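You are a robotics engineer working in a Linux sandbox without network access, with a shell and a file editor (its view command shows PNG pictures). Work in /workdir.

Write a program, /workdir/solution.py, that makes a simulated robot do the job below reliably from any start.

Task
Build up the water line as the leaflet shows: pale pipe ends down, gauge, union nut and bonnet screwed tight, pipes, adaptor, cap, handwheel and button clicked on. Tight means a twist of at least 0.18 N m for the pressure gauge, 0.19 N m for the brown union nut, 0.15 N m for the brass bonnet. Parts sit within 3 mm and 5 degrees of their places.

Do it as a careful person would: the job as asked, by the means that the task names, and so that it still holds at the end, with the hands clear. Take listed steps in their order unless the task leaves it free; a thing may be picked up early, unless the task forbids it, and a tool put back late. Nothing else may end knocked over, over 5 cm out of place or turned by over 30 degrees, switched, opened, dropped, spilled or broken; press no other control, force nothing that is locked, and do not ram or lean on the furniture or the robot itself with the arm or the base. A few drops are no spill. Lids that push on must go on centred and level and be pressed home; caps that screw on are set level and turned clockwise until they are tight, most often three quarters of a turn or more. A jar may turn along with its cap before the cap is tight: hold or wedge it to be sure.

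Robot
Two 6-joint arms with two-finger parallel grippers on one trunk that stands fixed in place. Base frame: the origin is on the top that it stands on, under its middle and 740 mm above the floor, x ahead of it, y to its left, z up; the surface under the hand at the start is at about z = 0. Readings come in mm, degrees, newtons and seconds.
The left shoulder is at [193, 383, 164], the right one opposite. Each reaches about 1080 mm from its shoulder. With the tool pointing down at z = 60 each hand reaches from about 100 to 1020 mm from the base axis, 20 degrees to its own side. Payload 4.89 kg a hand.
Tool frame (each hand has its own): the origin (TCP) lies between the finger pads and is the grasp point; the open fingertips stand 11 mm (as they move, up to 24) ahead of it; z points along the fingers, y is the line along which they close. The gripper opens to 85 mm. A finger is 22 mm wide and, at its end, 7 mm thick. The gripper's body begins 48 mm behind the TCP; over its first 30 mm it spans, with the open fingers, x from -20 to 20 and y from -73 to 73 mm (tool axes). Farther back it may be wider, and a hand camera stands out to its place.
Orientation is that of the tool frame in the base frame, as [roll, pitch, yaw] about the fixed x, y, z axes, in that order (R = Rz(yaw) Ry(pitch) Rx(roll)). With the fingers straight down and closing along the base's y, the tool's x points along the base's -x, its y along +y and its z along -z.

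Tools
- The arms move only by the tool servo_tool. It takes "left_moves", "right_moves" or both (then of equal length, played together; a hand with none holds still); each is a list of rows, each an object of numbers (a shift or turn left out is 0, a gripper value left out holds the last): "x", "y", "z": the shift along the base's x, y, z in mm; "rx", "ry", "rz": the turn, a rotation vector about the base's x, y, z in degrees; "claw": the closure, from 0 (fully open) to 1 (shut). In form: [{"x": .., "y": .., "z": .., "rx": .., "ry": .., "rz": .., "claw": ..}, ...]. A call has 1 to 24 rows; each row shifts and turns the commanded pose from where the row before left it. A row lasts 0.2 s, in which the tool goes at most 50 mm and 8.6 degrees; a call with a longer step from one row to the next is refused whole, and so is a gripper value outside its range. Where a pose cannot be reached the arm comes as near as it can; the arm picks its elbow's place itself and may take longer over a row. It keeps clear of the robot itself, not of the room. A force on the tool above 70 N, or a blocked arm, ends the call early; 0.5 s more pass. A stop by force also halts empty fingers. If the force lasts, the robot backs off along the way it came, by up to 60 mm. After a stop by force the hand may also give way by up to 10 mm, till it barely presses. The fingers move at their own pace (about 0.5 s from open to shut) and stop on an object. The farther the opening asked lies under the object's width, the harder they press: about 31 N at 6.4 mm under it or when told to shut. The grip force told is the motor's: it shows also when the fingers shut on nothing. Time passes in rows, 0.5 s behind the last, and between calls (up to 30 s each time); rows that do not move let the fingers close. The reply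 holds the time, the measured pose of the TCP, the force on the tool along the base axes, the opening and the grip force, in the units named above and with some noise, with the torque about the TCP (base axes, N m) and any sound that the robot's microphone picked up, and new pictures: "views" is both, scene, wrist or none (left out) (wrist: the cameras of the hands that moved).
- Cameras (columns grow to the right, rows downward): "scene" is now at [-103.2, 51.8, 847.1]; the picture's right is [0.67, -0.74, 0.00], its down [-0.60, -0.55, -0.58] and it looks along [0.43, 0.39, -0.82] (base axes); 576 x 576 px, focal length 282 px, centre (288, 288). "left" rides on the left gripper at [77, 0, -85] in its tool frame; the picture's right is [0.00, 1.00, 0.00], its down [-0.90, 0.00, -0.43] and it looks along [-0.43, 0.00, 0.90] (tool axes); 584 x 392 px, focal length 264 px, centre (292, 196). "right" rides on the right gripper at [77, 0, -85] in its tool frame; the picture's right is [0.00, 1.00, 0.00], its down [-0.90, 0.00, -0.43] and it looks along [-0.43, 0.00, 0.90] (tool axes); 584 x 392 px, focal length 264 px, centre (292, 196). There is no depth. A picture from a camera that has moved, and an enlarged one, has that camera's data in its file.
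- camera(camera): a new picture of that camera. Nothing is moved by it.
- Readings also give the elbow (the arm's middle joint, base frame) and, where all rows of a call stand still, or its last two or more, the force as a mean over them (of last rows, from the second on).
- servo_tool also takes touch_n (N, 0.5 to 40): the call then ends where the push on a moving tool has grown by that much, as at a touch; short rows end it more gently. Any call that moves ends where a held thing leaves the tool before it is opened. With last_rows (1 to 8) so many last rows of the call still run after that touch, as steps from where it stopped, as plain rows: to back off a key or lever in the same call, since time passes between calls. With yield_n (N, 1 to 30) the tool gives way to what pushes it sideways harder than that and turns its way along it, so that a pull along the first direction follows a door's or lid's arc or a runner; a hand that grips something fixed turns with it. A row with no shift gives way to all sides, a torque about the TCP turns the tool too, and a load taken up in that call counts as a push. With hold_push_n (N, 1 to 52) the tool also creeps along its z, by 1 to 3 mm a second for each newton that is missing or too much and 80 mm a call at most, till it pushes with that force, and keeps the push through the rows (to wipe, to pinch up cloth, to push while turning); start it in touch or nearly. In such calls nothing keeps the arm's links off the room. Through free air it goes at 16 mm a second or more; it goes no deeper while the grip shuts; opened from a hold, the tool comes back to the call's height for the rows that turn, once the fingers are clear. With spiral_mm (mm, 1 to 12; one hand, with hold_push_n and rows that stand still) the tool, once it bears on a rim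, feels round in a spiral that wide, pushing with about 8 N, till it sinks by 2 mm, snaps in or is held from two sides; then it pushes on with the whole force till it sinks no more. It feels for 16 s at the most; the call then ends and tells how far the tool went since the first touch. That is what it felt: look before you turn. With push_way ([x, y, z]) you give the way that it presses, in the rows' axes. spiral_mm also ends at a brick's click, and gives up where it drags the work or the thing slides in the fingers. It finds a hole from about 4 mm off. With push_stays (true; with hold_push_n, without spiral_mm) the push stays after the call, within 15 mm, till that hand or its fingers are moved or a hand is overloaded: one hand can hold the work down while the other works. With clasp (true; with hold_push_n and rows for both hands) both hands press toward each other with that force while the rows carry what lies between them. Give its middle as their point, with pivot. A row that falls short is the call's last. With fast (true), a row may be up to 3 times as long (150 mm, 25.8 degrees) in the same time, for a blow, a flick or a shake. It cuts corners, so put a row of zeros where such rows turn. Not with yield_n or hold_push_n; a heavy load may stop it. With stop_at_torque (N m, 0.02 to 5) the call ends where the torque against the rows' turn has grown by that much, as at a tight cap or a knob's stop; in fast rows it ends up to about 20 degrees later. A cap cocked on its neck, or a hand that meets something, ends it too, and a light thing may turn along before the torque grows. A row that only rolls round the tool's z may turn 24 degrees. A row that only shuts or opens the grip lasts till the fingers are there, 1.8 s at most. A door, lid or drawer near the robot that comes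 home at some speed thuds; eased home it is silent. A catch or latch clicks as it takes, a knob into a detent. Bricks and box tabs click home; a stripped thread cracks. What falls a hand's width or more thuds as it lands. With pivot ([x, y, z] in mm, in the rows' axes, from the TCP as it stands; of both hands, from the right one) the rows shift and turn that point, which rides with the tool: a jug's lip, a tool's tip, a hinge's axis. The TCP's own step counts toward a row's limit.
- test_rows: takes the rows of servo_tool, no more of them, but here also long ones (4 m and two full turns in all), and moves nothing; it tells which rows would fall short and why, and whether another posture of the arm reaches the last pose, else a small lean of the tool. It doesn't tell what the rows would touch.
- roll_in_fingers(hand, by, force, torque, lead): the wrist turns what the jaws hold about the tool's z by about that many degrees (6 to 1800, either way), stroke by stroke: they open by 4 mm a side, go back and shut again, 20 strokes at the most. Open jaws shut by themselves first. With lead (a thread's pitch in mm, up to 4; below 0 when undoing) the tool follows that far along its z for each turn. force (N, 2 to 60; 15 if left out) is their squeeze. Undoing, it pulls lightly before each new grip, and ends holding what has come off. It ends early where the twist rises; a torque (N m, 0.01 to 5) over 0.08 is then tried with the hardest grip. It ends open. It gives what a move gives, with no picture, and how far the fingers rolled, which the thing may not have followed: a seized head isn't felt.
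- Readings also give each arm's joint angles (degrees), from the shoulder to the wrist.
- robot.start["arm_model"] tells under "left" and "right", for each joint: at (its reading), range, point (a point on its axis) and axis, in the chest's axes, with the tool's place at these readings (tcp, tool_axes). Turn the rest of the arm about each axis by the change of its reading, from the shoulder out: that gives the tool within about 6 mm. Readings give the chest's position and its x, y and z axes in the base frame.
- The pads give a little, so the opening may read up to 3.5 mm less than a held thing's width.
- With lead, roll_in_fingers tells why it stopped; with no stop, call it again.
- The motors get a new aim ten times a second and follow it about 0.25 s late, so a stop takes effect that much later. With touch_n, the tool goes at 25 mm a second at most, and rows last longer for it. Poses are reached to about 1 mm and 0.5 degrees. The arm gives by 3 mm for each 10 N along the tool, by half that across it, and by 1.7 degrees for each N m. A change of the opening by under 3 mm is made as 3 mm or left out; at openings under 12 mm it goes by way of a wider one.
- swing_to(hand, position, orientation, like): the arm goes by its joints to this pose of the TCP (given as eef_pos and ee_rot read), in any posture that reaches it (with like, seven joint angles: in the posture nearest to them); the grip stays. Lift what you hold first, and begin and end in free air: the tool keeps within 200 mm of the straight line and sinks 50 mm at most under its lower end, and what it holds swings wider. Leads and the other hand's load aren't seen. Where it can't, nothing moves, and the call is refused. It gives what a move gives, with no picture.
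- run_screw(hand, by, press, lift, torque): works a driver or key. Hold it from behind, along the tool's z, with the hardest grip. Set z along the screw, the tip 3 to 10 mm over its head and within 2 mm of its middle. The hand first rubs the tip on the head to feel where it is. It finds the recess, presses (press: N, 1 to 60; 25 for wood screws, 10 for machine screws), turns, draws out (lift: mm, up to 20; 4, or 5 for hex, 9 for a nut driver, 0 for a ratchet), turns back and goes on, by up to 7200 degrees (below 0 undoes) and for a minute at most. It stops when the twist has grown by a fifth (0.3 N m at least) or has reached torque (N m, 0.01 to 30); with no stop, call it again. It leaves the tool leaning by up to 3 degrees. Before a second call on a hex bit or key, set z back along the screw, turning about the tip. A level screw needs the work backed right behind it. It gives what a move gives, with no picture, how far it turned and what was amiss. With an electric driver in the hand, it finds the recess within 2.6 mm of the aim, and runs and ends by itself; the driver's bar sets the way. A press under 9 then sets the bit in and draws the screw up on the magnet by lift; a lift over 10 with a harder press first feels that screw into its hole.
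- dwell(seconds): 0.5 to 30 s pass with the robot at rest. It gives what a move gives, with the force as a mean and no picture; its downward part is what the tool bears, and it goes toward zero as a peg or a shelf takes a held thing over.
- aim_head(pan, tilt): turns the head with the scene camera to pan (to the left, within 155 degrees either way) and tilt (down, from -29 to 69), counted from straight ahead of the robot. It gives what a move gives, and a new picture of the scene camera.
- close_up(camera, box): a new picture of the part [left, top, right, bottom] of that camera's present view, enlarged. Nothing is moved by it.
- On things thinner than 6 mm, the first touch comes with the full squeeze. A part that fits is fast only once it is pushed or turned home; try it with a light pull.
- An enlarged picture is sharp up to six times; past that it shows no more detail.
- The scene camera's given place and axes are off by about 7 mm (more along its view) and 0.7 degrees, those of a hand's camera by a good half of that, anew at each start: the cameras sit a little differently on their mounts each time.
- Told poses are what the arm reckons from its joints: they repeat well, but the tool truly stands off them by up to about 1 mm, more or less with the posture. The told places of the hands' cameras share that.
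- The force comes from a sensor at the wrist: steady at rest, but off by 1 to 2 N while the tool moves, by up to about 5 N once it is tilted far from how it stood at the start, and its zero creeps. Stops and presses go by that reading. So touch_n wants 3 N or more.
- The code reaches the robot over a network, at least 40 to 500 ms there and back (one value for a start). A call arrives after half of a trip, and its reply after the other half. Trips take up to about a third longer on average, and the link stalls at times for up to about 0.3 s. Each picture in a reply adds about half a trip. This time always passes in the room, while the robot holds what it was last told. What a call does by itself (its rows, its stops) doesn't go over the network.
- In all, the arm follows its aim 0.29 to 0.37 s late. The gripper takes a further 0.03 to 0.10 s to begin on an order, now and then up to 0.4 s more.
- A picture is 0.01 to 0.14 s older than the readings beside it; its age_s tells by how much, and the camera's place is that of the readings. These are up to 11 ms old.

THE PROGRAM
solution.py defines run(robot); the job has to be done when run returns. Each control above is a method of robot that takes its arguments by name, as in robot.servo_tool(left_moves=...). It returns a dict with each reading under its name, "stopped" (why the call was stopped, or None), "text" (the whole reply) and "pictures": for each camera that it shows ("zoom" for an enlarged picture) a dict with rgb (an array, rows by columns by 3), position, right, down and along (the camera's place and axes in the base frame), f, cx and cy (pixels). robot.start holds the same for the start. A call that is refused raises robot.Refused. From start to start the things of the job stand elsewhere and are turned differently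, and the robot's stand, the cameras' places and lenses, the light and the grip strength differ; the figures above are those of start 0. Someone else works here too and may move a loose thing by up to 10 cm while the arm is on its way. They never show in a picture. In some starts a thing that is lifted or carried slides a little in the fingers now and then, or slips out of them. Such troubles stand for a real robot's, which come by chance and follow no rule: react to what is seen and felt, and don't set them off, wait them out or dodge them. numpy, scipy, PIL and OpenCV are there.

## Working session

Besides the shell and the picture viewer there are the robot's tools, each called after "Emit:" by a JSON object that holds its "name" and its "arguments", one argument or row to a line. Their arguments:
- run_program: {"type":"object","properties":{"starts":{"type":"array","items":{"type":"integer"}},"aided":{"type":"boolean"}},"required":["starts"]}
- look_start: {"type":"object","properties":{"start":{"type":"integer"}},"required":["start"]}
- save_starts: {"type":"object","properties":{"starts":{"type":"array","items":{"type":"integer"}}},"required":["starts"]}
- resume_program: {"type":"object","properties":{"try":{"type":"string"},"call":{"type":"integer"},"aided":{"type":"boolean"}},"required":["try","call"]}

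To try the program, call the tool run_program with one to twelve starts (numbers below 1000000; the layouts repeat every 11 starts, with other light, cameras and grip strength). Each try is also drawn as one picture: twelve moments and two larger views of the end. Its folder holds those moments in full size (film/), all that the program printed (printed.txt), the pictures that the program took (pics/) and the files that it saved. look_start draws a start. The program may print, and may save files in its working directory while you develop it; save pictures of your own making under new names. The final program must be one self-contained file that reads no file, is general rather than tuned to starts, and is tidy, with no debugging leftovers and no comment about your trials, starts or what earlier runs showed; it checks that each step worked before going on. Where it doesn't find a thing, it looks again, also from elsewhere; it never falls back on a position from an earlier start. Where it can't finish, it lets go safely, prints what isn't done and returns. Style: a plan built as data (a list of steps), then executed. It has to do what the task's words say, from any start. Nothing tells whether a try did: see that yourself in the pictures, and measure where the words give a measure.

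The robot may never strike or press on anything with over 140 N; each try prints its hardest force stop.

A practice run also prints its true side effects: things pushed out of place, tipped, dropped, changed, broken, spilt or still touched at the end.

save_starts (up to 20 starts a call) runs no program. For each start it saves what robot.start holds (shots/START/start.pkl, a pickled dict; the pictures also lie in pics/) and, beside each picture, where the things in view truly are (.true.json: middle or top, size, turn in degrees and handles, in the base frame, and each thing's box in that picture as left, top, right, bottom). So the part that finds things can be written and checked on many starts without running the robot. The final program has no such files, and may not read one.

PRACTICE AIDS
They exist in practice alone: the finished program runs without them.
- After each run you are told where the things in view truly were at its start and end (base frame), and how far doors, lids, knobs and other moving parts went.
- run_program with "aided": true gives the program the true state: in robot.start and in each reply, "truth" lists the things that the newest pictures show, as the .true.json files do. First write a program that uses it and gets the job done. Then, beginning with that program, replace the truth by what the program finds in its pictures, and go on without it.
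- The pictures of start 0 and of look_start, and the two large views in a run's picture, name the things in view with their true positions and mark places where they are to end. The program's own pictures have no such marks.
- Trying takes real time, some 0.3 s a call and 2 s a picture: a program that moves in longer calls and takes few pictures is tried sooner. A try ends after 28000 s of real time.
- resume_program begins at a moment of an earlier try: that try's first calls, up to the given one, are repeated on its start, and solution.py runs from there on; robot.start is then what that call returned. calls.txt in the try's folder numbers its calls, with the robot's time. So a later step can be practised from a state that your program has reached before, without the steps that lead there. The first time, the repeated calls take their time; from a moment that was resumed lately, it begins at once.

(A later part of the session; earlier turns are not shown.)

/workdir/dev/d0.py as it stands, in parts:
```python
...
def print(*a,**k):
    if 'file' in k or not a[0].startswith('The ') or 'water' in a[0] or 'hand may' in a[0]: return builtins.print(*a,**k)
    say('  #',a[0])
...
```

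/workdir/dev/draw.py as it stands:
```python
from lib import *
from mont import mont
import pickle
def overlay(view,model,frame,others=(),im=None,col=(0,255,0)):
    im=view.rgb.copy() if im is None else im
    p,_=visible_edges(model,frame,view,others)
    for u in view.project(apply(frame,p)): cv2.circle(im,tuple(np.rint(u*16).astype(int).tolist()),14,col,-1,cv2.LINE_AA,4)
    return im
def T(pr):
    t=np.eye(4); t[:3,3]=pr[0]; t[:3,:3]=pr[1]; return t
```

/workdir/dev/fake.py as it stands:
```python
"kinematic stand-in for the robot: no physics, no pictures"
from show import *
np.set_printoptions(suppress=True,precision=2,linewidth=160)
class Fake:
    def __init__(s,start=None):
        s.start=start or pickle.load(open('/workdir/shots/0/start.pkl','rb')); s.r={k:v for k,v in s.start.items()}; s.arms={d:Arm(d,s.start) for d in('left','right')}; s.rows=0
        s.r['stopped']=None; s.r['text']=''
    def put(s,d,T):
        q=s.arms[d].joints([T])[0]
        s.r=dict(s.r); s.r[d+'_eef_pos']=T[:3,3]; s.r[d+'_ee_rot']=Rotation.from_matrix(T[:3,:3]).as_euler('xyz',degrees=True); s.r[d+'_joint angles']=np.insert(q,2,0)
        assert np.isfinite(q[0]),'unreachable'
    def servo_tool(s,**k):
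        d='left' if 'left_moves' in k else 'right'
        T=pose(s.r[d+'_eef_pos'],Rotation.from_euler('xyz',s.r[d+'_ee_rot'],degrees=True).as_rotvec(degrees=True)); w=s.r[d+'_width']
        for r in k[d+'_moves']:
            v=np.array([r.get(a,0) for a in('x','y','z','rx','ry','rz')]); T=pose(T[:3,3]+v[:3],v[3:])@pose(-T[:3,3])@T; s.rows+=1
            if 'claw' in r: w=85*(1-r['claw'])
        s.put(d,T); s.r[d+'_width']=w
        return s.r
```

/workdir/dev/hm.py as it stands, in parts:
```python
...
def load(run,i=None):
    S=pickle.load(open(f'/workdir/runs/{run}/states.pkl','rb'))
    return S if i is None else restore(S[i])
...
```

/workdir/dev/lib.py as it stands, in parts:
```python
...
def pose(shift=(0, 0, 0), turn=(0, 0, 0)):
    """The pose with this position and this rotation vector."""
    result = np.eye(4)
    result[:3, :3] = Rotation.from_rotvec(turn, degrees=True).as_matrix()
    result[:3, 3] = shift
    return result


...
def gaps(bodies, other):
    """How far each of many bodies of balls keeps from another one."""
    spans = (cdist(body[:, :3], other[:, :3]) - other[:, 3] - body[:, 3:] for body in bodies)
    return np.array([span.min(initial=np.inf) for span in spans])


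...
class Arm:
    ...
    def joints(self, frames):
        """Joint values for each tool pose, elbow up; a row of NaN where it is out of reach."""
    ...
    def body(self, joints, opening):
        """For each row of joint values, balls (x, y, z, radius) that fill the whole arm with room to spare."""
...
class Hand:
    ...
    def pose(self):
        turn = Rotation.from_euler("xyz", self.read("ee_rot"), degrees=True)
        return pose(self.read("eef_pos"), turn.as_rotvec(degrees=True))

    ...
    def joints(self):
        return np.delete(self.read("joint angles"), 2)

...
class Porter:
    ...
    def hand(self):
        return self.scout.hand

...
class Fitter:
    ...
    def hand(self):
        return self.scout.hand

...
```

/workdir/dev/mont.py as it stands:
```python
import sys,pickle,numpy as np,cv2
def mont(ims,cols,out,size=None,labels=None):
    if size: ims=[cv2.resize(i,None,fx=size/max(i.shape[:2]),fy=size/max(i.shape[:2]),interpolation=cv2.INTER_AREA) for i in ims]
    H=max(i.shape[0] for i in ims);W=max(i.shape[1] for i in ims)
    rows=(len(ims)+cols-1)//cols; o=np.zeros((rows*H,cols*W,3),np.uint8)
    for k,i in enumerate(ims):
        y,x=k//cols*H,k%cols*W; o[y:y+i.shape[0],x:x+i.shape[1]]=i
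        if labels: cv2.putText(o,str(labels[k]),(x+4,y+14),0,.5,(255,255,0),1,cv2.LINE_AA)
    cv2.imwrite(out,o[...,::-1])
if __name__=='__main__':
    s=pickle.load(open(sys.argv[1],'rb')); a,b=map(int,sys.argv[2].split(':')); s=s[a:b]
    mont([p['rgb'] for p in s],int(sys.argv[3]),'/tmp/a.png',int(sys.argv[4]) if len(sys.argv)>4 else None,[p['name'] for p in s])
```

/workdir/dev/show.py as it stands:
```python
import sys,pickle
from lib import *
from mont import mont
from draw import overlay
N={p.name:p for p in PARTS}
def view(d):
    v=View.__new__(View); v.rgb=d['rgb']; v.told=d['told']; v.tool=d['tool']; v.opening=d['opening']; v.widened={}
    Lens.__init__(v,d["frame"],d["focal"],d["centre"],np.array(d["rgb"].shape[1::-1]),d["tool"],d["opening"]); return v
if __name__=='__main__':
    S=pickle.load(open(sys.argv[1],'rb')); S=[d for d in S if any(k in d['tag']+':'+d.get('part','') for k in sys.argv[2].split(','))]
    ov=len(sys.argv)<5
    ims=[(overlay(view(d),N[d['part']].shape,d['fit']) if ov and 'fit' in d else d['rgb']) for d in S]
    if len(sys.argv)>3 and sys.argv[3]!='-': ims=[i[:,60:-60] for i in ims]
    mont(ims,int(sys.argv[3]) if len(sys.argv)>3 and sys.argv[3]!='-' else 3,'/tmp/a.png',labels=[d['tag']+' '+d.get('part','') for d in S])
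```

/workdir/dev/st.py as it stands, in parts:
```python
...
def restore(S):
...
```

```bash
cd /workdir; cat src/85_fit.py src/90_plan.py; cat dev/d0.py dev/d1.py dev/ed.py dev/sum.sh dev/build.sh
```

```text
# ---------------------------------------------------------------- fitting

class Fitter:
    """Carries out the steps of the plan."""

    ATTEMPTS = 8
    SPARE_TWIST = 1.55      # how many times the asked twist a thread is given

    def __init__(self, scout):
        self.scout, self.bench, self.porter = scout, scout.bench, Porter(scout)
        self.snaps = 0      # the hand's count of snaps when the present attempt began

    @property
    def hand(self):
        return self.scout.hand

    @property
    def height(self):
        """How high the held part is over the bench."""
        return self.porter.frame[2, 3] - self.bench.level

    @property
    def snapped(self):
        return self.hand.snaps > self.snaps

    def seat(self, step):
        return self.bench.port(step.port) @ along(step.seat)

    def walled_in(self, plan):
        """The steps whose parts will be much harder to take than now, once the line has grown."""
        bench, charted, efforts = self.bench, self.bench.places, {}
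        bench.places = dict(charted)
        for step in plan:
            efforts[step] = self.porter.effort(step.part) if step.part in charted else 0
            bench.places[step.part] = self.seat(step)
        bench.places = charted
        return [step for step, effort in efforts.items()
                if effort > Porter.CRAMPED and self.porter.effort(step.part) < effort - 20]

    def persist(self, step, action):
        """Does something with a step's part; after a trouble it frees the hand, looks again and starts over."""
        def attempt(number):
            if number:
                self.recover(step)
            if step.part not in self.bench.places:
                raise Trouble(f"the {step.part.name} is not to be seen")
            action(step)

        again(self.ATTEMPTS, attempt)

    def make_room(self, plan):
        """Moves the parts that would be walled in to free spots."""
        for _ in plan:
            steps = self.walled_in(plan)
            if not steps:
                return
            self.persist(steps[0], lambda step: self.porter.stand(step.part))

    def fit(self, step):
        """Brings a part to its joint, makes the joint and checks it."""
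        self.snaps = self.hand.snaps
        if step.joint != "place" and self.entered(step, self.bench.places[step.part]):
            self.regrip(step)
        else:
            self.bring(step)
        getattr(self, step.joint)(step)
        self.check(step)

    def entered(self, step, frame):
        """Whether a part in this pose has gone into its joint."""
        local = invert(self.bench.port(step.port)) @ frame
        return norm(local[:2, 3]) < 4 and lean(local) < 8 and step.seat - 6 < local[2, 3] < step.meets + 2

    def bring(self, step):
        """Fetches the part, lines it up by sight and lowers it into its joint, feeling for the way where it catches."""
        hand, porter, level = self.hand, self.porter, self.bench.level
        porter.fetch(step.part)
        guide = step.guides[0]
        top = guide.shape.height + (self.bench.places[guide][2, 3] - level if guide in PARTS else 0)
        port = self.bench.port(step.port)
        turns = np.arange(0, 360, 15)
        if step.joint == "screw":
            turns = max(self.stretches(step, self.seat(step) @ invert(porter.held)), key=len)
        target = porter.carry(port @ sites(lattice([0], [0], [0], turns)), (step.seat, top + 60))
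        axes = [self.scout.receiver(guide, (step.part.shape, porter.frame)) for guide in step.guides]
        entry, end = (pose((*(axis - port[:2, 3]), 0)) @ target @ invert(porter.held) for axis in (axes[0], axes[-1]))
        if hand.follow([along(top + 6) @ entry], 5, rest=1, touch_n=5):
            raise Trouble(f"the {step.part.name} met something over its place")
        hand.aim = hand.pose
        way = [(top + 3, entry), (min(top, step.meets + 12), entry), (min(top, step.meets + 5), end),
               (step.meets - 5, end)]
        hand.follow([along(height) @ tool for height, tool in way], 1.0, rest=1, touch_n=4)
        for leeway in (2, 3, 4, 4):
            if self.height < step.meets + leeway:
                return
            hand.servo([np.zeros(6)] * 2, hold_push_n=6, spiral_mm=3)
            hand.follow([along(0.5) @ hand.aim], rest=1)
            if self.height > step.meets:
                hand.press(self.height - step.meets + 4, 5)
        raise Trouble(f"the {step.part.name} doesn't find its way in")

    def place(self, step):
        """Sets the part on its seat with a light push."""
        if self.height > step.seat + 1:
            self.hand.press(self.height - step.seat + 3, 9)
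        self.porter.let_go()

    def click(self, step):
        """Pushes the part till it snaps, by the grip or else by the fingertips; with no snap, a light pull tries it."""
        hand = self.hand
        if not self.snapped:
            hand.press(self.height - step.seat + 9, 22)
        self.porter.let_go()
        if not self.snapped:
            self.tamp(step)
        if not self.snapped:
            self.regrip(step)
            fast = hand.follow([along(4) @ hand.aim], 0.4, rest=1, touch_n=4)
            self.porter.let_go()
            if not fast:
                raise Trouble(f"the {step.part.name} hasn't clicked on")
        print(f"The {step.part.name} has clicked on.")

    def tamp(self, step):
        """Presses on the part's top with the fingertips."""
        hand, places, shape = self.hand, self.bench.places, step.part.shape
        opening = max(0, 2 * shape.corners[shape.corners[:, 1] > shape.height - 0.7, 0].max() - 10)
        foot = pose((*places[step.part][:2, 3], self.bench.level + step.meets))
        tool = spun_like(foot @ along(shape.height + fingertips(opening) + 8) @ FINGERS_DOWN, hand.pose)
        hand.grip(opening)
        hand.settle(tool, 12)
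        hand.press(step.meets - step.seat + 24, 34)
        hand.settle(along(40) @ tool, 12)
        places[step.part] = self.seat(step)

    def screw(self, step):
        """Turns the part till it is tight; what it screws onto is held for the last of it, if that might turn along."""
        thread = 360 * (step.meets - step.seat) / step.lead
        if step.steadied is None:
            return self.wind(step, 1.6 * thread, self.SPARE_TWIST * step.twist)
        self.wind(step, 1.1 * thread)
        with self.steadying(step):
            self.regrip(step)
            self.wind(step, 0.7 * thread, self.SPARE_TWIST * step.twist)

    def stretches(self, step, tool):
        """The stretches of turn about the port's axis, from this pose, over which the open hand stays clear."""
        angles, centre = np.arange(-360, 361, 15), self.bench.port(step.port)[:3, 3]
        joints = self.hand.arm.joints([about(centre, angle) @ tool for angle in angles])
        clear = self.scout.planner([step.part]).clear(joints, step.part.bands[0][2] + PLAY, 4)
        breaks = (np.diff(angles[clear]) > 15) | (np.abs(np.diff(joints[clear, 5])) > 40)
        return np.split(angles[clear], 1 + np.flatnonzero(breaks))

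    def regrip(self, step):
        """Grips a part that is in its joint, where the hand has most room to turn it."""
        part, grip = step.part, fitting_grip(step.part)
        self.bench.places[part] = pose(self.bench.places[part][:3, 3])
        turns = max(self.stretches(step, self.bench.places[part] @ grip.frame), key=len)
        takes = self.porter.takes(part, [grip], turns) if len(turns) else []
        if not takes or not self.porter.take(part, *takes[0][1:]):
            raise Trouble(f"there is no room to turn the {part.name}")

    def wind(self, step, limit, twist=None):
        """Turns the held part clockwise, stroke by stroke, up to a twist (or till it is snug), and lets go."""
        hand, porter = self.hand, self.porter
        centre, start, travel = porter.frame[:3, 3], hand.pose, max(0, self.height - step.seat)
        room = next((turns for turns in self.stretches(step, along(-travel) @ start) if 0 in turns), [0])
        low = max(room[0], min(0, room[-1] - 120), -120)
        high = min(room[-1], low + 120)
        if high - low < 30:
            raise Trouble(f"there is no room to turn the {step.part.name}")
        at, turned, snug_at, idle = 0.0, 0.0, -np.inf, hand.twist(centre)
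        while turned < limit:
            if at < low + 4:
                hand.grip(porter.grip.width + PLAY)
                height = start[2, 3] - min(travel, step.lead * turned / 360)
                hand.follow([pose((*centre[:2], height)) @ spin(high) @ pose(-start[:3, 3]) @ start], rest=1)
                at, idle, hand.aim = high, hand.twist(centre), hand.pose
                hand.grip(0)
            gentle, before = turned < snug_at + 24, hand.pose
            angles = [-2] if gentle else np.linspace(0, low - at, int((at - low) / 8.2) + 2)[1:]
            stroke = [along(step.lead * angle / 360) @ about(centre, angle) @ hand.aim for angle in angles]
            stopped = hand.follow(stroke, rest=2) if gentle else hand.follow(stroke, rest=1, stop_at_torque=0.1)
            change, load = difference(before, hand.pose), hand.twist(centre) - idle
            at, turned = at + change[5], turned - min(change[5], -1)
            if gentle and load > (twist or 0.07):
                break
            if stopped or load > 0.05:
                snug_at = turned
            elif change[5] < -40:
                centre[:2] = before[:2, 3] + np.linalg.solve(np.eye(2) - spin(change[5])[:2, :2], change[:2])
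        porter.let_go()
        if twist and load <= twist:
            raise Trouble(f"the {step.part.name} doesn't get tight")
        if twist:
            print(f"The {step.part.name} is tight, at {load:.2f} N m.")

    def holding_pose(self, step):
        """Where the hand can hold the steadied part from the side and leave the other one room to turn."""
        hand, bench, turner, (low, high, width) = self.hand, self.bench, self.scout.other.arm, step.steadied.bands[0]
        column = [part for part, frame in bench.places.items() if norm(frame[:2, 3] - self.seat(step)[:2, 3]) < 6]
        middle = pose(apply(bench.places[step.steadied], (0.6 * low + 0.4 * high) * UP))
        tools = np.array([middle @ spin(heading) @ FINGERS_DOWN @ pitch(side * angle) @ along(11 - fingertips(width))
                          for heading, side, angle in lattice(np.arange(0, 360, 4), [-1, 1], np.arange(54, 91, 3))])
        stops = tools[:, None] @ np.array([along(-back) for back in (0, 30, 60)])
        costs = self.scout.planner(column).rate(stops, width + PLAY, hand.joints)
        grip = fitting_grip(step.part)
        turning = turner.joints([self.seat(step) @ spin(turn) @ grip.frame for turn in range(0, 360, 15)])
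        turning = turner.body(turning[np.isfinite(turning[:, 0])], grip.width + PLAY)
        for index in np.flatnonzero(np.isfinite(costs)):
            free = np.sum(gaps(turning, hand.arm.body(hand.arm.joints(tools[[index]]), width)[0]) > 6)
            costs[index] -= 6 * min(free, 16) if free > 4 else -np.inf
        if not np.isfinite(costs.min()):
            raise Trouble(f"there is no room to hold the {step.steadied.name}")
        return tools[costs.argmin()]

    @contextmanager
    def steadying(self, step):
        """Has the other hand hold the steadied part meanwhile."""
        scout, width = self.scout, step.steadied.bands[0][2]
        self.hand.settle(along(50) @ self.hand.pose)
        try:
            with scout.other_hand() as holder:
                scout.chart_approach()
                tool = self.holding_pose(step)
                scout.go(tool @ along(-60), opening=width + PLAY)
                if holder.follow([tool], 4, rest=1, touch_n=7):
                    raise Trouble(f"the fingers met something at the {step.steadied.name}")
                for opening in (width + 4, 0):
                    holder.grip(opening)
                    holder.follow([holder.pose], rest=1)
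                if not holder.holds(width):
                    raise Trouble(f"the fingers missed the {step.steadied.name}")
            yield
        finally:
            with suppress(Trouble):
                self.free_hand(step)
            with scout.other_hand() as holder:
                holder.grip(width + PLAY)
                scout.back_off()
                scout.park()

    def check(self, step):
        """Looks whether the part sits in its place."""
        seat = self.seat(step)
        frame, support = self.scout.on_line(step.part, seat, (2, 6, 5))
        miss = norm(frame[:3, 3] - seat[:3, 3])
        if support < 0.45 or miss > 2.8 or lean(frame) > 4.5:
            raise Trouble(f"the {step.part.name} doesn't sit in its place")
        print(f"The {step.part.name} sits within {miss:.1f} mm and {lean(frame):.1f} degrees.")
        self.bench.places[step.part] = seat
        self.bench.fitted.append(step.part)

    def free_hand(self, step):
        """Lets go of what is held, in its joint or else on a free spot, and draws the hand back from where it is."""
        hand, porter = self.hand, self.porter
        hand.servo([np.zeros(6)])
        if porter.part is not None and self.entered(step, porter.frame) and step.joint != "place":
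            porter.let_go()
        elif porter.part is not None and hand.holds(porter.grip.width):
            porter.put_away()
        else:
            porter.part = None
            self.scout.back_off()

    def find_on_line(self, step):
        """Looks for the part in and over its place and tells whether it is there."""
        scout, part, seat = self.scout, step.part, self.seat(step)
        known = self.bench.places
        self.bench.places = known | {part: along(10) @ seat}
        frame, support = scout.on_line(part, along(11) @ seat, (2, 14, 8), (8, 14, 30))
        there = support > 0.6 + 0.1 * doubted(part, seat, scout.doubts) and frame[2, 3] > seat[2, 3] - 3
        self.bench.places = known | {part: frame} if there else known
        return there

    def recover(self, step):
        """Frees the hand and finds the part again, on the line or on the bench."""
        scout, places, part = self.scout, self.bench.places, step.part
        last = self.porter.frame if self.porter.part is not None else places.get(part)
        self.free_hand(step)
        last = places.get(part, last)
        near = last is not None and norm(last[:2, 3] - self.seat(step)[:2, 3]) < 25
        if near and self.find_on_line(step):
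            return
        if not scout.seek(part, None if last is None else last[:3, 3] * [1, 1, 0]) and not near:
            self.find_on_line(step)

    def withdraw(self, plan):
        """Lets go of whatever is still held and takes the hand clear."""
        step = next((step for step in plan if step.part is self.porter.part), None)
        for action in (lambda _: self.free_hand(step), lambda _: self.scout.park()):
            try:
                again(2, action)
            except Trouble as trouble:
                print(f"The hand may not be clear: {trouble}.")
# ---------------------------------------------------------------- the plan

@dataclass(frozen=True)
class Step:
    part: Part
    joint: str            # "place", "click" or "screw"
    port: Port
    guides: tuple         # what it is lined up with, as it comes down
    meets: float          # the part's height over the bench where its joint begins to resist
    seat: float           # and where it is home
    lead: float = 0       # of a thread
    twist: float = 0      # that counts as tight, in N m
    steadied: Part = None


PLAN = [
    Step(JUMPER, "place", VALVE, (VALVE,), meets=54.0, seat=54.0),
    Step(GASKET, "place", UNION, (UNION,), meets=66.0, seat=63.3),
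    Step(LONG_PIPE, "click", TEE, (TEE,), meets=53.5, seat=52.3),
    Step(BONNET, "screw", VALVE, (JUMPER, VALVE), meets=66.3, seat=61.3, lead=1.8, twist=0.15),
    Step(TAIL, "place", UNION, (GASKET,), meets=72.0, seat=69.2),
    Step(ADAPTOR, "click", TEE, (LONG_PIPE,), meets=132.0, seat=119.0),
    Step(DOME, "place", VALVE, (BONNET,), meets=64.0, seat=64.0),
    Step(NUT, "screw", UNION, (TAIL,), meets=67.9, seat=60.5, lead=2.5, twist=0.19),
    Step(STRAINER, "place", TEE, (ADAPTOR,), meets=152.0, seat=150.0),
    Step(GAUGE, "screw", TEE, (STRAINER,), meets=159.2, seat=153.2, lead=2.1, twist=0.18, steadied=ADAPTOR),
    Step(HANDWHEEL, "click", VALVE, (BONNET,), meets=106.0, seat=104.2),
    Step(SHORT_PIPE, "click", UNION, (TAIL,), meets=87.5, seat=86.2),
    Step(BUTTON, "click", VALVE, (HANDWHEEL,), meets=123.0, seat=122.0),
    Step(CAP, "click", UNION, (SHORT_PIPE,), meets=121.5, seat=120.2),
]


def run(robot):
    scout = Scout(robot)
    fitter = Fitter(scout)
    try:
        again(3, lambda _: scout.begin())
        fitter.make_room(PLAN)
        for step in PLAN:
            fitter.persist(step, fitter.fit)
    except Trouble as trouble:
        print(f"Stopped: {trouble}.")
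    finally:
        fitter.withdraw(PLAN)
    left = [step.part.name for step in PLAN if step.part not in scout.bench.fitted]
    print(f"Not done: {', '.join(left)}." if left else "The water line is built.")
# ---- development wrapper: logs, keeps pictures, compares with the truth
import pickle,time,traceback,os
np.set_printoptions(suppress=True,precision=2,linewidth=200)
LOG=open('log.txt','w'); SHOTS=[]; CUR={}
def say(*a): print(f"{CUR.get('clock',0):.0f}",*a,file=LOG,flush=True)
def dump(v,**k): return dict(rgb=v.rgb,told=v.told,frame=v.frame,focal=v.focal,centre=v.centre,tool=v.tool,opening=v.opening,**k)
class Log:
    def __init__(s,r): s.r=r; s.start=r.start; s.Refused=r.Refused; s.f=open('moves.txt','w'); s.n=0
    def __getattr__(s,n):
        def call(**k):
            r=getattr(s.r,n)(**k); s.n+=1; CUR['clock']=r.get('clock',CUR.get('clock',0)); CUR['call']=s.n
            if 'truth' in r: CUR['truth']=list({t['name']:t for t in CUR.get('truth',[])+r['truth']}.values())
            if n=='servo_tool':
                side='left' if 'left_moves' in k else 'right'; rows=k[side+'_moves']
                tot=[round(sum(w.get(a,0) for w in rows),1) for a in ('x','y','z','rx','ry','rz')]
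                ex=[l for l in r['text'].split('\n') if l and not l.startswith(('left_','right_','chest','clock','left joints','right joints','head','stops so far'))]
                ex=[l for l in ex if 'as much as was asked' not in l]
                p=CUR.get('porter'); P=''
                if p and p.part is not None and p.hand.side==side:
                    T=pose(r[side+'_eef_pos'],Rotation.from_euler('xyz',r[side+'_ee_rot'],degrees=True).as_rotvec(degrees=True)); P=(invert(p.bench.manifold)@T@p.held)[:3,3].round(1)
                print(s.n,r['clock'],side[0],len(rows),tot,round(85*(1-rows[0]['claw']),1) if 'claw' in rows[0] else '',{a:b for a,b in k.items() if 'moves' not in a} or '','->',r[side+'_eef_pos'],'P',P,'F',r[side+'_ft_force'],'M',r[side+'_moment'][2],'w',r[side+'_width'],r[side+'_grasp_force'],'STOP' if r['stopped'] else '',ex or '',file=s.f,flush=True)
                if ex and any(w in ' '.join(ex) for w in('leant','thud','crack','left the','blocked','above 70','reach')): say('  !!',s.n,ex)
            return r
        return call
_locate=locate
def locate(model,views,guess,*a,**k):
    f,sup=_locate(model,views,guess,*a,**k); who=sys._getframe(1).f_code.co_name
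    if who in('make_out','in_hand','receiver','on_line'):
        part=next((p.name for p in PARTS if p.shape is model),'port'); c=apply(f,model.middle); t=next((t for t in CUR.get('truth',[]) if t['name']==part),None)
        d=c-apply(guess,model.middle)
        if who=='in_hand': d=d@views[0].tool[:3,:3]
        say(' ',who,part,'sup %.2f'%sup,'d',d.round(1),'lean %.1f'%lean(f),*(('| err',(c-t['centre']).round(0)[:2],'foot',t['foot_top_z'][0],'tilt',t['tilt']) if t else ()))
        for v in views: SHOTS.append(dump(v,tag=who,part=part,fit=f,guess=guess,sup=sup,clock=CUR['clock']))
    return f,sup
import sys
def wrap(cls,name,before=None,after=None):
    old=getattr(cls,name)
    def new(s,*a,**k):
        if before: before(s,*a,**k)
        r=old(s,*a,**k)
        if after: after(s,r,*a,**k)
        return r
    setattr(cls,name,new)
def state(sc): 
    b=sc.bench
    return dict(side=sc.hand.side,tone=sc.hand.tone,mount=sc.hand.mount,manifold=b.manifold,level=b.level,others=b.others,idle=b.idle,joints=sc.hand.joints,places={p.name:f for p,f in b.places.items()},fitted=[p.name for p in b.fitted],call=CUR['call'],start={k:v for k,v in CUR['start'].items() if k!='pictures'})
STATES=[]
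def before_do(s,step):
    CUR['porter']=s.porter; say('STEP',step.part.name,'call',CUR['call']); STATES.append(state(s.scout))
wrap(Fitter,'fit',before_do)
def rec(trouble): say('TROUBLE',repr(trouble)[:110],'call',CUR['call'],[f.name for f in traceback.extract_tb(trouble.__traceback__) if f.name not in('new','persist','attempt','again','<genexpr>')])
_again=again
def again(n,action):
    def logged(k):
        try: return action(k)
        except Trouble as t: rec(t); raise
    return _again(n,logged)
import builtins
def print(*a,**k):
    if 'file' in k or not a[0].startswith('The ') or 'water' in a[0] or 'hand may' in a[0]: return builtins.print(*a,**k)
    say('  #',a[0])
wrap(Fitter,'recover',lambda s,step:STATES.append(state(s.scout)))
wrap(Porter,'take',after=lambda s,r,part,grip,turn:say('  take',r,'slant %.0f'%slant(s.hand.pose),'w',s.hand.opening,s.hand.read('grasp_force')))
wrap(Fitter,'bring',after=lambda s,r,step:say('  in at %.1f (meets %.1f)'%(s.height,step.meets),'snaps',s.hand.snaps-s.snaps))
wrap(Fitter,'click',after=lambda s,r,step:say('  snaps',s.hand.snaps-s.snaps))
wrap(Porter,'plan_standing',after=lambda s,r,part,takes:say('  righting lean %.0f -> %.0f drop %.0f rest %d w %.0f'%(lean(s.bench.places[part]),lean(r[0].release),r[0].drop,r[0].rest,r[1].width)))
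wrap(Porter,'plan_dragging',after=lambda s,r,part:say('  drag',r[1],'slant %.0f'%slant(r[0])))
wrap(Porter,'stand',lambda s,part:(CUR.update(porter=s),say(' stand',part.name)))
wrap(Fitter,'holding_pose',after=lambda s,r,step:say('  holder z',r[:3,2],'slant %.0f'%slant(r)))
wrap(Scout,'chart_approach',after=lambda s,r:STATES.append(state(s)))
_twist=Hand.twist
SURV=[]
def charted(s,r,views,anew=True):
    b=s.bench; say(' chart',{p.name.split()[-1]:(*apply(f,p.shape.middle)[:2].round().astype(int).tolist(),round(lean(f)),round(q,2)) for q,p,f in s.found},'\n   missing',[p.name for p in PARTS if p not in b.places])
    n=len(SURV); SURV.append(0); pickle.dump(dict(state(s),shots=[dict(dump(v,side=s.hand.side,tag=''),rgb=cv2.imencode('.jpg',v.rgb,[1,97,cv2.IMWRITE_JPEG_SAMPLING_FACTOR,cv2.IMWRITE_JPEG_SAMPLING_FACTOR_444])[1]) for v in views]),open(f'survey{n}.pkl','wb'))
wrap(Scout,'chart',after=charted)
_run=run
def run(robot):
    CUR['start']=robot.start; t=time.process_time()
    try: _run(Log(robot))
    finally:
        for d in SHOTS: d['rgb']=cv2.imencode('.jpg',d['rgb'],[1,95,cv2.IMWRITE_JPEG_SAMPLING_FACTOR,cv2.IMWRITE_JPEG_SAMPLING_FACTOR_444])[1]
        pickle.dump(SHOTS,open('shots.pkl','wb')); pickle.dump(STATES,open('states.pkl','wb')); say('cpu',round(time.process_time()-t))
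# ---- stress: lets each part slip once at a random moment of its carrying
RNG=np.random.default_rng(int(time.time()*1000)%100000); ARM={}
_get=Log.__getattr__
def getattr_(s,n):
    call=_get(s,n)
    if n!='servo_tool': return call
    def servo(**k):
        p=CUR.get('porter'); names=[f.name for f in traceback.extract_stack()]
        phase='travel' if 'carry' in names and 'go' in names else 'lift' if 'lift' in names and 'settle' in names else 'over' if k.get('touch_n')==5 and 'bring' in names and 'press' not in names else None
        if p and p.part is not None and phase and ARM.get(p.part.name)==phase and 'put_away' not in names and (phase=='over' or 'stand' not in names or RNG.random()<.5):
            ARM.pop(p.part.name); key=p.hand.side+'_moves'; rows=k[key]; i=RNG.integers(len(rows)) if phase!='over' else RNG.integers(len(rows)//2)
            i=min(i,20); rows=[dict(r) for r in rows[:i+1]]+[dict(x=0)]*3; rows[i]['claw']=max(0,1-(p.hand.opening+7)/85); k.pop('touch_n',None)
            r=call(**{**k,key:rows}); t=next((t for t in r.get('truth',CUR.get('truth',[])) if t['name']==p.part.name),None)
            say('  SLIP',p.part.name,phase,'tcp',np.round(r[p.hand.side+'_eef_pos']))
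            return dict(r,stopped='the held thing left the tool')
        return call(**k)
    return servo
Log.__getattr__=getattr_
def _run(robot):
    for st in PLAN: ARM[st.part.name]=RNG.choice(['lift','travel','travel','travel','over','over'])
    scout=Scout(robot); fitter=Fitter(scout); scout.begin(); fitter.make_room(PLAN); lost=[]
    for step in PLAN:
        if step.port in lost: continue
        try: fitter.persist(step,fitter.fit)
        except Trouble as t:
            say('GAVE UP',step.part.name); lost.append(step.port); print('gave up',step.part.name)
            try: fitter.free_hand(step)
            except Trouble: pass
    scout.park()
Fitter.ATTEMPTS=5
_print=print
def print(*a,**k):
    if 'file' in k or not a[0].startswith('Looking'): _print(*a,**k)
_seek=Scout.seek
def seek(s,part,focus):
    ok=_seek(s,part,focus); t=next((t for t in CUR.get('truth',[]) if t['name']==part.name),None)
    say('  SEEK',part.name,[(apply(f,p.shape.middle).round(),round(lean(f)),round(q,2)) for q,p,f in s.found if p is part],'TRUE',t and (t['centre'],t['tilt'],t['foot_top_z'])); return ok
Scout.seek=seek
def sub(f,a,b,n=1):
    f='/workdir/src/'+f; s=open(f).read(); assert s.count(a)>=1,(f,a); open(f,'w').write(s.replace(a,b) if n==0 else s.replace(a,b,n))
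def block(f,a,b,new):
    "replaces from a up to (not including) b; b None = to the end"
    f='/workdir/src/'+f; s=open(f).read(); i=s.index(a); j=len(s) if b is None else s.index(b,i); open(f,'w').write(s[:i]+new+s[j:])
#!/bin/bash
# short account of a stress run
grep -E "SLIP|SEEK|TROUBLE|GAVE|!!|drag|righting lean (18|17|1[0-2]|[3-8][0-9])" /workdir/runs/$1/log.txt | grep -v "held thing left the tool')" | sed -e "s/array//g; s/Trouble//; s/'//g; s/  */ /g" | cut -c1-${2:-170}
#!/bin/bash
cd /workdir; python3 - "$@" <<'P'
import glob,sys,ast
src='\n\n\n'.join(open(f).read().strip('\n') for f in sorted(glob.glob('src/*.py')))+'\n'
open('dev/lib.py','w').write(src); full=src+''.join(open(f).read() for f in sys.argv[1:]); ast.parse(full); open('solution.py','w').write(full)
P
```

```bash
cd /workdir; rm -rf /tmp/src_037; cp -r src /tmp/src_037; cd dev; cat m6.py | head -50; echo ------; cat m2.py | head -40; echo -----; cat sup.py; echo ----; cat st.py; ./sum.sh 037_start41 200 | tail -30
```

```text
from show import *
np.set_printoptions(suppress=True,precision=2)
S=[d for d in pickle.load(open('/workdir/runs/037_start34/shots.pkl','rb')) if d['tag']=='make_out' and d['part']=='red handwheel' and 2880<d['clock']<3046]
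V={}
for d in S: V[d['told'].tobytes()]=d
vs=[view(dict(d,rgb=cv2.imdecode(d['rgb'],1))) for d in V.values()]; G=S[-1]['fit']; print(len(vs),lean(G))
def mk(x): return Shape((x[0],0,'red'),(x[1],0,'red'),(x[1],x[2],'red'),(x[3],x[4],'red'),(23.5,20,'red'),(22,22.2,'red'),(5.4,21.6,'red'),(5.4,16,'red'),(0,16,'red'),(0,13,'red'),(x[0],13,'red'),rough=[3,4])
def f(x): return locate(mk(x),vs,G,[2,2,.5,0,0,0],[1,1,0,0,0,0])
x=np.array([4.7,8.5,10,23.3,10]); best=f(x)[1]; print(best)
for it in range(2):
    for i,ds in enumerate([(-.6,-.3,.3),(.3,.6,.9,1.2,-.3),(-1,-2,-3,-4,1),(-.5,-1,.4),(-1,1,2)]):
        x0=x.copy()
        for dl in ds:
            y=x0.copy(); y[i]+=dl/(1+it); s=f(y)[1]
            if s>best: best,x=s,y
    print(x,best,f(x)[0][:3,3])
F=f(x)[0]; ims=[overlay(v,mk(x),F)[60:-60,150:-150] for v in vs[:4]]; mont(ims,4,'/tmp/a.png',labels=['']*4)
------
"offline test of make_out on the saved close looks"
from show import *
import glob,re,time,collections
np.set_printoptions(suppress=True,precision=1)
class H: pass
rng=np.random.default_rng(0)
runs=sorted(glob.glob('/workdir/runs/03[2-5]*/shots.pkl'))[int(sys.argv[1])::2]
for f in runs:
    r=f.split('/')[-2]; S=[d for d in pickle.load(open(f,'rb')) if d['tag']=='measure']; ST=pickle.load(open(f.replace('shots','states'),'rb'))
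    if not ST: continue
    E={}
    for l in open(f.replace('shots.pkl','log.txt')):
        m=re.match(r'(\d+) +measure (.*) sup ([\d.]+) d .* lean ([\d.]+) \| err \[(.*)\] foot (.*) tilt (.*)',l)
        if m: E[(int(m[1]),m[3],m[4])]=(np.array(m[5].split(),float),float(m[7]))
    G=collections.OrderedDict()
    for d in S: G.setdefault(d['clock'],[]).append(d)
    for c,ds in G.items():
        d=max(ds,key=lambda d:d['sup']); part=N[d['part']]; sh=part.shape
        v=view(dict(d,rgb=cv2.imdecode(d['rgb'],1) if d['rgb'].ndim<3 else d['rgb']))
        key=(int('%.0f'%c),'%.2f'%d['sup'],'%.1f'%lean(d['fit']))
        if key not in E: continue
        err,tilt=E[key]; mid=apply(d['fit'],sh.middle); true=mid[:2]-err
        if mid[2]>52: continue
        s=Scout.__new__(Scout); s.hand=H(); s.hand.tone=ST[0]['tone']; b=s.bench=Bench([]); b.manifold=ST[0]['manifold']; b.level=ST[0]['level']
        cands=[st['places'][part.name] for st in ST if part.name in st['places'] and norm(apply(st['places'][part.name],sh.middle)[:2]-mid[:2])<22]
        if d['sup']>.66 or not cands: ch=about(mid,rng.normal()*5)@pose((*rng.normal(size=2)*2,0))@d['fit']
        else: ch=cands[-1]
        b.places={part:ch}; t=time.process_time()
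        fr,sup=s.make_out(part,[v]); t=time.process_time()-t
        e=apply(fr,sh.middle)[:2]-true; rating=v.likeness(sh,fr[None],1.5)[0]
        if sup<.68 or norm(e)>3.5 or abs(lean(fr)-tilt)>10 or rating<.3 or t>15:
            print(r,int(c),part.name,'old %.2f new %.2f rat %.2f'%(d['sup'],sup,rating),'err',e,'lean %.0f/%.0f'%(lean(fr),tilt),'steep %.2f'%unit(v.eye-mid)[2],'t %.1f'%t,flush=True)
-----
"lowest supports of the looks, by part"
import re,glob,collections,sys,numpy as np
R=collections.defaultdict(list)
for f in sorted(glob.glob('/workdir/runs/'+(sys.argv[1] if len(sys.argv)>1 else '03[2-9]')+'*/log.txt')):
    prev=''
    for l in open(f):
        m=re.match(r'(\d+) +(on_line|in_hand|receiver) (.*) sup ([\d.]+) d \[(.*?)\] lean ([\d.]+)',l)
        if m and not(m[2]=='on_line' and ('TROUBLE' in prev or 'on_line' in prev)):
            d=np.array(m[5].split(),float); R[m[2],m[3]].append((float(m[4]),f.split('/')[-2][1:].replace('_start','s')+'@'+m[1],np.linalg.norm(d),float(m[6])))
        prev=l
for k,v in sorted(R.items()):
    v.sort(); print(*k,len(v),'med %.2f'%v[len(v)//2][0],[(a[0],a[1]) for a in v[:2]],'maxd %.1f'%max(a[2] for a in v),'maxlean %.1f'%max(a[3] for a in v) if k[0]=='on_line' else '')
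----
"restores a saved state on the kinematic fake robot"
from fake import *
class Refused(Exception): pass
Fake.Refused=Refused
BY={p.name:p for p in PARTS}
def restore(S):
    st=dict(S['start'],pictures=pickle.load(open('/workdir/shots/0/start.pkl','rb'))['pictures'])
    r=Fake(pickle.load(open('/workdir/shots/0/start.pkl','rb'))); s=Scout(r)
    for h in (s.hand,s.other): h.settle(along(350-h.pose[2,3])@h.pose); h.grip(14)
    for _ in range(2): s.change_hands(); s.park()
    if s.hand.side!=S['side']: s.change_hands()
    b=s.bench; b.manifold=S['manifold']; b.level=S['level']; b.others=S['others']; b.places={BY[n]:f for n,f in S['places'].items()}; b.fitted=[BY[n] for n in S['fitted']]
    s.hand.mount=S['mount']; s.hand.tone=S['tone']; r.put(s.hand.side,s.hand.arm.tool([S['joints']])[0]); s.hand.reading=r.r; s.hand.aim=s.hand.pose
    return r,s
670 SLIP brass bonnet over tcp [ 340. -370. 156.]
856 SLIP brown union tail travel tcp [ 342. -274. 175.]
945 SEEK brown union tail [(([ 448., -234., 18.]), 95, 0.83)] TRUE ([448.0, -234.0, 18.0], 96, [-8.0, 44.0])
1083 SLIP blue adaptor travel tcp [148. -40. 64.]
1159 SEEK blue adaptor [(([147., -58., 21.]), 0, 0.7)] TRUE ([148.0, -57.0, 21.0], 0, [0.0, 43.0])
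1266 SLIP chrome cover dome over tcp [ 341. -370. 176.]
1350 !! 687 [heard: thud]
1350 SLIP brown union nut travel tcp [ 374. -299. 169.]
1418 SEEK brown union nut [(([ 397., -320., 11.]), 0, 0.33)] TRUE ([400.0, -320.0, 21.0], 23, [-3.0, 45.0])
1470 TROUBLE (the brown union nut is not where it was) call 757 [logged, fit, bring, fetch, take, measure]
1580 !! 826 [right hand out of reach, approached as far as the arm can: row 6 (row 6: the arm would meet the other arm; short by 6.0 mm and 0.0 degrees)]
1580 TROUBLE Shortfall(the arm fell short of its way) call 826 [logged, recover, seek, seek, survey, go, travel, follow, servo]
1795 SEEK brown union nut [(([ 339., -414., 27.]), 90, np.float64(0.3))] TRUE ([400.0, -320.0, 21.0], 23, [-3.0, 45.0])
1830 drag [ -0. -26. 0.] slant 0
1880 TROUBLE (the brown union nut is not where it was) call 1001 [logged, fit, bring, fetch, stand, take, measure]
2090 SEEK brown union nut [(([288., 126., 27.]), 90, np.float64(0.25))] TRUE ([400.0, -320.0, 21.0], 23, [-3.0, 45.0])
2145 TROUBLE (the brown union nut is not where it was) call 1162 [logged, fit, bring, fetch, stand, take, measure]
2145 GAVE UP brown union nut
2166 !! 1172 [heard: thud]
2166 SLIP orange strainer washer travel tcp [ 348. -136. 206.]
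2239 SEEK orange strainer washer [(([349., -14., 8.]), 180, 0.49)] TRUE ([349.0, -14.0, 8.0], 180, [0.0, 16.0])
2239 righting lean 180 -> 85 drop 0 rest 71 w 10
2300 righting lean 71 -> 0 drop 0 rest 0 w 18
2386 !! 1291 [heard: thud]
2386 SLIP pressure gauge travel tcp [ 276. -154. 197.]
2466 SEEK pressure gauge [(([ 254., -150., 23.]), 0, 0.79)] TRUE ([254.0, -150.0, 23.0], 0, [0.0, 46.0])
2748 SLIP red handwheel travel tcp [ 341. -370. 206.]
2846 SEEK red handwheel [(([ 496., -378., 23.]), 89, 0.72)] TRUE ([495.0, -377.0, 22.0], 90, [-9.0, 52.0])
2846 righting lean 89 -> 0 drop 0 rest 0 w 46
2973 SLIP blue index button over tcp [ 341. -370. 198.]
```

```bash
cd /workdir/dev; ./sum.sh 037_start34 220 | tail -40
```

```text
182 SLIP brass jumper travel tcp [ 475. -489. 139.]
262 SEEK brass jumper [(([ 485., -503., 15.]), 0, 0.75)] TRUE ([485.0, -502.0, 15.0], 0, [0.0, 29.0])
297 TROUBLE (the fingers missed the brass jumper) call 175 [logged, fit, bring, fetch, take]
388 SEEK brass jumper [(([ 428., -564., 15.]), 0, np.float64(0.8))] TRUE ([428.0, -564.0, 15.0], 0, [0.0, 29.0])
501 SLIP black union gasket lift tcp [ 210. -139. 90.]
571 SEEK black union gasket [(([ 209., -139., 6.]), 0, 0.85)] TRUE ([210.0, -139.0, 6.0], 0, [0.0, 11.0])
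693 SLIP long brown pipe over tcp [ 340. -180. 188.]
777 SLIP brass bonnet travel tcp [ 440. -354. 98.]
853 SEEK brass bonnet [(([ 430., -387., 14.]), 90, 0.9)] TRUE ([430.0, -386.0, 13.0], 90, [0.0, 27.0])
1152 SLIP brown union tail over tcp [ 340. -275. 147.]
1258 SLIP blue adaptor travel tcp [183. -22. 105.]
1354 SEEK blue adaptor [(([161., -15., 22.]), 0, 0.81)] TRUE ([162.0, -14.0, 21.0], 0, [0.0, 43.0])
1466 SLIP chrome cover dome over tcp [ 340. -370. 178.]
1582 SLIP brown union nut travel tcp [ 312. -490. 108.]
1669 SEEK brown union nut [(([ 297., -492., 12.]), 0, 0.87)] TRUE ([298.0, -492.0, 12.0], 0, [0.0, 23.0])
2128 !! 1131 [heard: thud]
2128 SLIP orange strainer washer travel tcp [ 338. -111. 205.]
2208 SEEK orange strainer washer [(([424., -84., 8.]), 180, 0.55)] TRUE ([423.0, -84.0, 8.0], 180, [0.0, 16.0])
2208 righting lean 180 -> 85 drop 0 rest 71 w 10
2254 !! 1206 [heard: thud, stopped in row 14 (right hand): the held thing left the tool; the commanded pose is now the measured one]
2341 SEEK orange strainer washer [(([317., -86., 8.]), 71, 0.59)] TRUE ([316.0, -86.0, 7.0], 70, [-4.0, 19.0])
2372 drag [25.11 6.73 0. ] slant 0
2388 righting lean 71 -> 71 drop 0 rest 71 w 10
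2490 SLIP pressure gauge over tcp [ 340. -180. 255.]
2768 !! 1463 [heard: thud]
2768 SLIP red handwheel travel tcp [ 349. -413. 182.]
2858 SEEK red handwheel [(([ 372., -608., 11.]), 180, 0.67)] TRUE ([373.0, -607.0, 11.0], 180, [0.0, 22.0])
2858 righting lean 180 -> 89 drop 0 rest 89 w 46
2906 TROUBLE (the red handwheel is not where it was) call 1536 [logged, fit, bring, fetch, stand, take, measure]
3001 SEEK red handwheel [(([ 373., -608., 11.]), 180, np.float64(0.44))] TRUE ([373.0, -607.0, 11.0], 180, [0.0, 22.0])
3001 righting lean 180 -> 89 drop 0 rest 89 w 46
3045 TROUBLE (the red handwheel is not where it was) call 1609 [logged, fit, bring, fetch, stand, take, measure]
3199 !! 1708 [right hand out of reach, approached as far as the arm can: row 8 (row 8: the arm would meet the other arm; short by 11.0 mm and 6.0 degrees)]
3199 TROUBLE Shortfall(the arm fell short of its way) call 1708 [logged, recover, seek, seek, survey, go, travel, follow, servo]
3416 SEEK red handwheel [(([243., 610., 14.]), 34, np.float64(0.32))] TRUE ([373.0, -607.0, 11.0], 180, [0.0, 22.0])
3438 TROUBLE ("the red handwheel cant be looked at") call 1863 [logged, fit, bring, fetch, stand, drag]
3438 GAVE UP red handwheel
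3540 SLIP short brown pipe over tcp [ 339. -275. 214.]
3644 SLIP white test cap over tcp [ 340. -275. 205.]
```

```bash
cd /workdir/dev; cat > q.py <<'E'
from st import *
import re
np.set_printoptions(suppress=True,precision=1,linewidth=200)
for run,n in (('037_start41',826),('037_start34',1708)):
    L=[l for l in open(f'/workdir/runs/{run}/moves.txt') if n-3<=int(l.split()[0])<=n]
    for l in L: print(l[:260].rstrip())
    print([l[:200] for l in open(f'/workdir/runs/{run}/calls.txt')][n-1:n+1])
E
python3 q.py; ls /workdir/runs/037_start41; cat show.py | head -30
```

```text
826 1579.8 r 8 [-184.3, -0.2, 7.8, 0.1, -10.2, 0.2]   -> [198.6, 177.7, 364.7] P  F [-0.6, 0.2, -0.8] M 0.04 w 13.6 0.0  ['right hand out of reach, approached as far as the arm can: row 6 (row 6: the arm would meet the other arm; short by 6.0 mm and 0.0 degree
['826 1579.8 s servo_tool\n', '827 1580.9 s servo_tool\n']
1708 3198.9 r 24 [-76.9, -182.3, 189.0, -1.8, -53.9, 144.1]   -> [355.7, 292.4, 406.6] P  F [1.0, -0.6, 1.0] M 0.02 w 14.0 0.1  ['right hand out of reach, approached as far as the arm can: row 8 (row 8: the arm would meet the other arm; short by 11.0 mm and 6.
['1708 3198.9 s servo_tool\n', '1709 3199.9 s servo_tool\n']
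calls.txt
film
film.png
log.txt
moves.txt
pics
printed.txt
shots.pkl
solution.py
states.pkl
survey0.pkl
survey1.pkl
survey10.pkl
survey11.pkl
survey12.pkl
survey13.pkl
survey14.pkl
survey2.pkl
survey3.pkl
survey4.pkl
survey5.pkl
survey6.pkl
survey7.pkl
survey8.pkl
survey9.pkl
import sys,pickle
from lib import *
from mont import mont
from draw import overlay
N={p.name:p for p in PARTS}
def view(d):
    v=View.__new__(View); v.rgb=d['rgb']; v.told=d['told']; v.tool=d['tool']; v.opening=d['opening']; v.widened={}
    Lens.__init__(v,d["frame"],d["focal"],d["centre"],np.array(d["rgb"].shape[1::-1]),d["tool"],d["opening"]); return v
if __name__=='__main__':
    S=pickle.load(open(sys.argv[1],'rb')); S=[d for d in S if any(k in d['tag']+':'+d.get('part','') for k in sys.argv[2].split(','))]
    ov=len(sys.argv)<5
    ims=[(overlay(view(d),N[d['part']].shape,d['fit']) if ov and 'fit' in d else d['rgb']) for d in S]
    if len(sys.argv)>3 and sys.argv[3]!='-': ims=[i[:,60:-60] for i in ims]
    mont(ims,int(sys.argv[3]) if len(sys.argv)>3 and sys.argv[3]!='-' else 3,'/tmp/a.png',labels=[d['tag']+' '+d.get('part','') for d in S])
```

```bash
cd /workdir/dev; cat > q.py <<'E'
from st import *
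import re,glob
np.set_printoptions(suppress=True,precision=1,linewidth=200)
for run,n,tcp in (('037_start41',826,[198.6,177.7,364.7]),('037_start34',1708,[355.7,292.4,406.6])):
    ST=pickle.load(open(f'/workdir/runs/{run}/states.pkl','rb')); S=[s for s in ST if s['call']<n][-1]
    r,s=restore(S)
    # find the survey shot just before
    best=None
    for f in glob.glob(f'/workdir/runs/{run}/survey*.pkl'):
        for d in pickle.load(open(f,'rb'))['shots']:
            j=s.hand.arm.joints([d['tool']]); g=gaps(s.hand.arm.body(j,14),S['idle'])[0]
            if g<80: print(run,f[-12:],d['tool'][:3,3],'gap %.0f'%g)
    print('idle tcp',s.other.pose[:3,3], s.other.joints)
E
python3 q.py
```

```text
037_start41 /survey3.pkl [155.2  59.7 376.2] gap 75
037_start41 survey12.pkl [155.7  59.1 376.2] gap 75
037_start41 /survey6.pkl [191.8  98.9 369.6] gap 17
037_start41 /survey6.pkl [311.5  24.3 352.9] gap 15
037_start41 survey10.pkl [183.4 150.4 363.1] gap 32
037_start41 survey10.pkl [488.2 265.2 365.8] gap 50
037_start41 survey14.pkl [312.1  24.4 354.4] gap 15
037_start41 survey14.pkl [192.1  98.6 368.1] gap 17
037_start41 /survey9.pkl [156.3  59.4 376.2] gap 75
037_start41 /survey5.pkl [191.5  98.  368.3] gap 18
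037_start41 /survey5.pkl [311.7  24.8 354.5] gap 15
037_start41 /survey1.pkl [182.8  72.8 376. ] gap 66
037_start41 survey13.pkl [284.7  97.4 364.9] gap 74
037_start41 survey13.pkl [402.9 116.4 357.7] gap 8
037_start41 /survey7.pkl [182.6 150.6 362.9] gap 31
037_start41 /survey7.pkl [342.3 337.9 356.9] gap 17
037_start41 /survey7.pkl [487.9 265.4 365.2] gap 50
037_start41 /survey2.pkl [342.2 153.8 380.6] gap 74
037_start41 /survey2.pkl [311.5  22.9 353.8] gap 16
037_start41 /survey4.pkl [312.   24.5 354.1] gap 14
037_start41 /survey4.pkl [342.  154.  380.1] gap 75
idle tcp [300.1 760.1 370. ] [-73.6 -13.1  98.1  85.   90.  -73.6]
037_start34 survey10.pkl [183.5  18.8 339.1] gap 23
037_start34 /survey8.pkl [264.  148.1 335.2] gap 23
037_start34 /survey5.pkl [440.  158.2 335.8] gap 76
037_start34 /survey1.pkl [183.6  18.8 339. ] gap 20
037_start34 /survey1.pkl [340.1 147.6 359. ] gap 76
037_start34 survey13.pkl [193.  174.4 343.7] gap 18
037_start34 survey13.pkl [363.7 331.8 341.3] gap 58
037_start34 survey13.pkl [486.7 265.4 344.1] gap 48
037_start34 /survey2.pkl [339.6 147.8 359. ] gap 75
idle tcp [300.1 760.1 370. ] [-73.6 -13.1  98.1  85.   90.  -73.6]
```

```bash
cd /workdir/runs; grep -h -A12 "STEP orange" 03[2-7]*/log.txt | grep "take True" | awk '{print $5,$7,$8}' | sort | uniq -c | sort -k4 -n | head -30; echo; cat 03[6-7]*/moves.txt | awk '{for(i=1;i<=NF;i++) if($i=="w") print $(i+2)}' | sort -n | uniq -c | head -25 | tr '\n' ';'; grep -E "^(97[89]|98[0-3]) " 037_start39/moves.txt | cut -c1-220
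```

```text
      1 11 18.8 16.8
      1 0 18.9 16.9
      1 11 18.9 17.0
      1 3 18.4 17.0
      1 4 18.9 17.0
      1 0 18.8 17.2
      1 0 18.8 17.3
      1 0 18.3 17.6
      1 1 18.9 17.6
      1 0 18.5 17.7
      1 0 18.7 17.8
      1 0 18.7 17.9
      1 11 18.4 17.9
      1 0 18.8 18.0
      2 0 18.9 18.1
      1 0 18.3 18.2
      1 0 18.4 18.2
      1 1 18.7 18.2
      1 0 18.8 18.3
      1 14 18.2 18.4
      1 0 18.3 18.5
      1 0 18.9 18.5
      1 45 18.3 18.5
      1 30 10.4 18.7
      1 0 18.2 18.8
      1 0 18.5 19.1
      1 0 18.8 19.1
      1 0 18.3 19.2
      1 0 18.4 19.2
      1 0 18.7 19.2

   1745 0.0;   1798 0.1;    221 0.2;      5 0.3;      1 0.4;      2 1.4;      1 2.2;      3 3.0;      3 3.1;      2 3.2;      5 3.3;      7 3.4;      5 3.5;      8 3.6;      5 3.7;      4 3.8;     11 3.9;      3 4.0;      4 4.1;      1 4.2;      8 4.3;      4 4.4;      2 4.6;      1 4.7;      2 4.9;978 1800.0 l 20 [-61.2, 0.7, 60.0, 33.3, -52.9, 56.6]   -> [251.4, 601.3, 111.7] P  F [-0.8, -0.8, -0.7] M -0.01 w 30.4 0.1  
980 1802.0 l 3 [-0.2, -0.1, -9.5, -0.1, 0.3, -0.2]   -> [251.4, 601.2, 102.0] P  F [-0.4, -0.3, 0.6] M 0.0 w 30.4 0.1  
981 1805.6 l 14 [-0.2, -0.0, -64.8, 0.0, 0.2, 0.4]  {'touch_n': 7} -> [251.4, 601.2, 37.2] P  F [0.2, 0.1, 0.1] M 0.0 w 30.4 0.0  
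982 1807.1 l 1 [0, 0, 0, 0, 0, 0] 15.5  -> [250.8, 601.8, 39.1] P  F [-1.4, 1.3, 4.7] M -0.02 w 16.0 1.4  
983 1808.1 l 1 [0.0, 0.0, 0.0, 0.0, 0.0, 0.0]   -> [250.8, 601.7, 39.0] P  F [-1.8, 0.9, 4.4] M -0.02 w 16.0 1.4  
```

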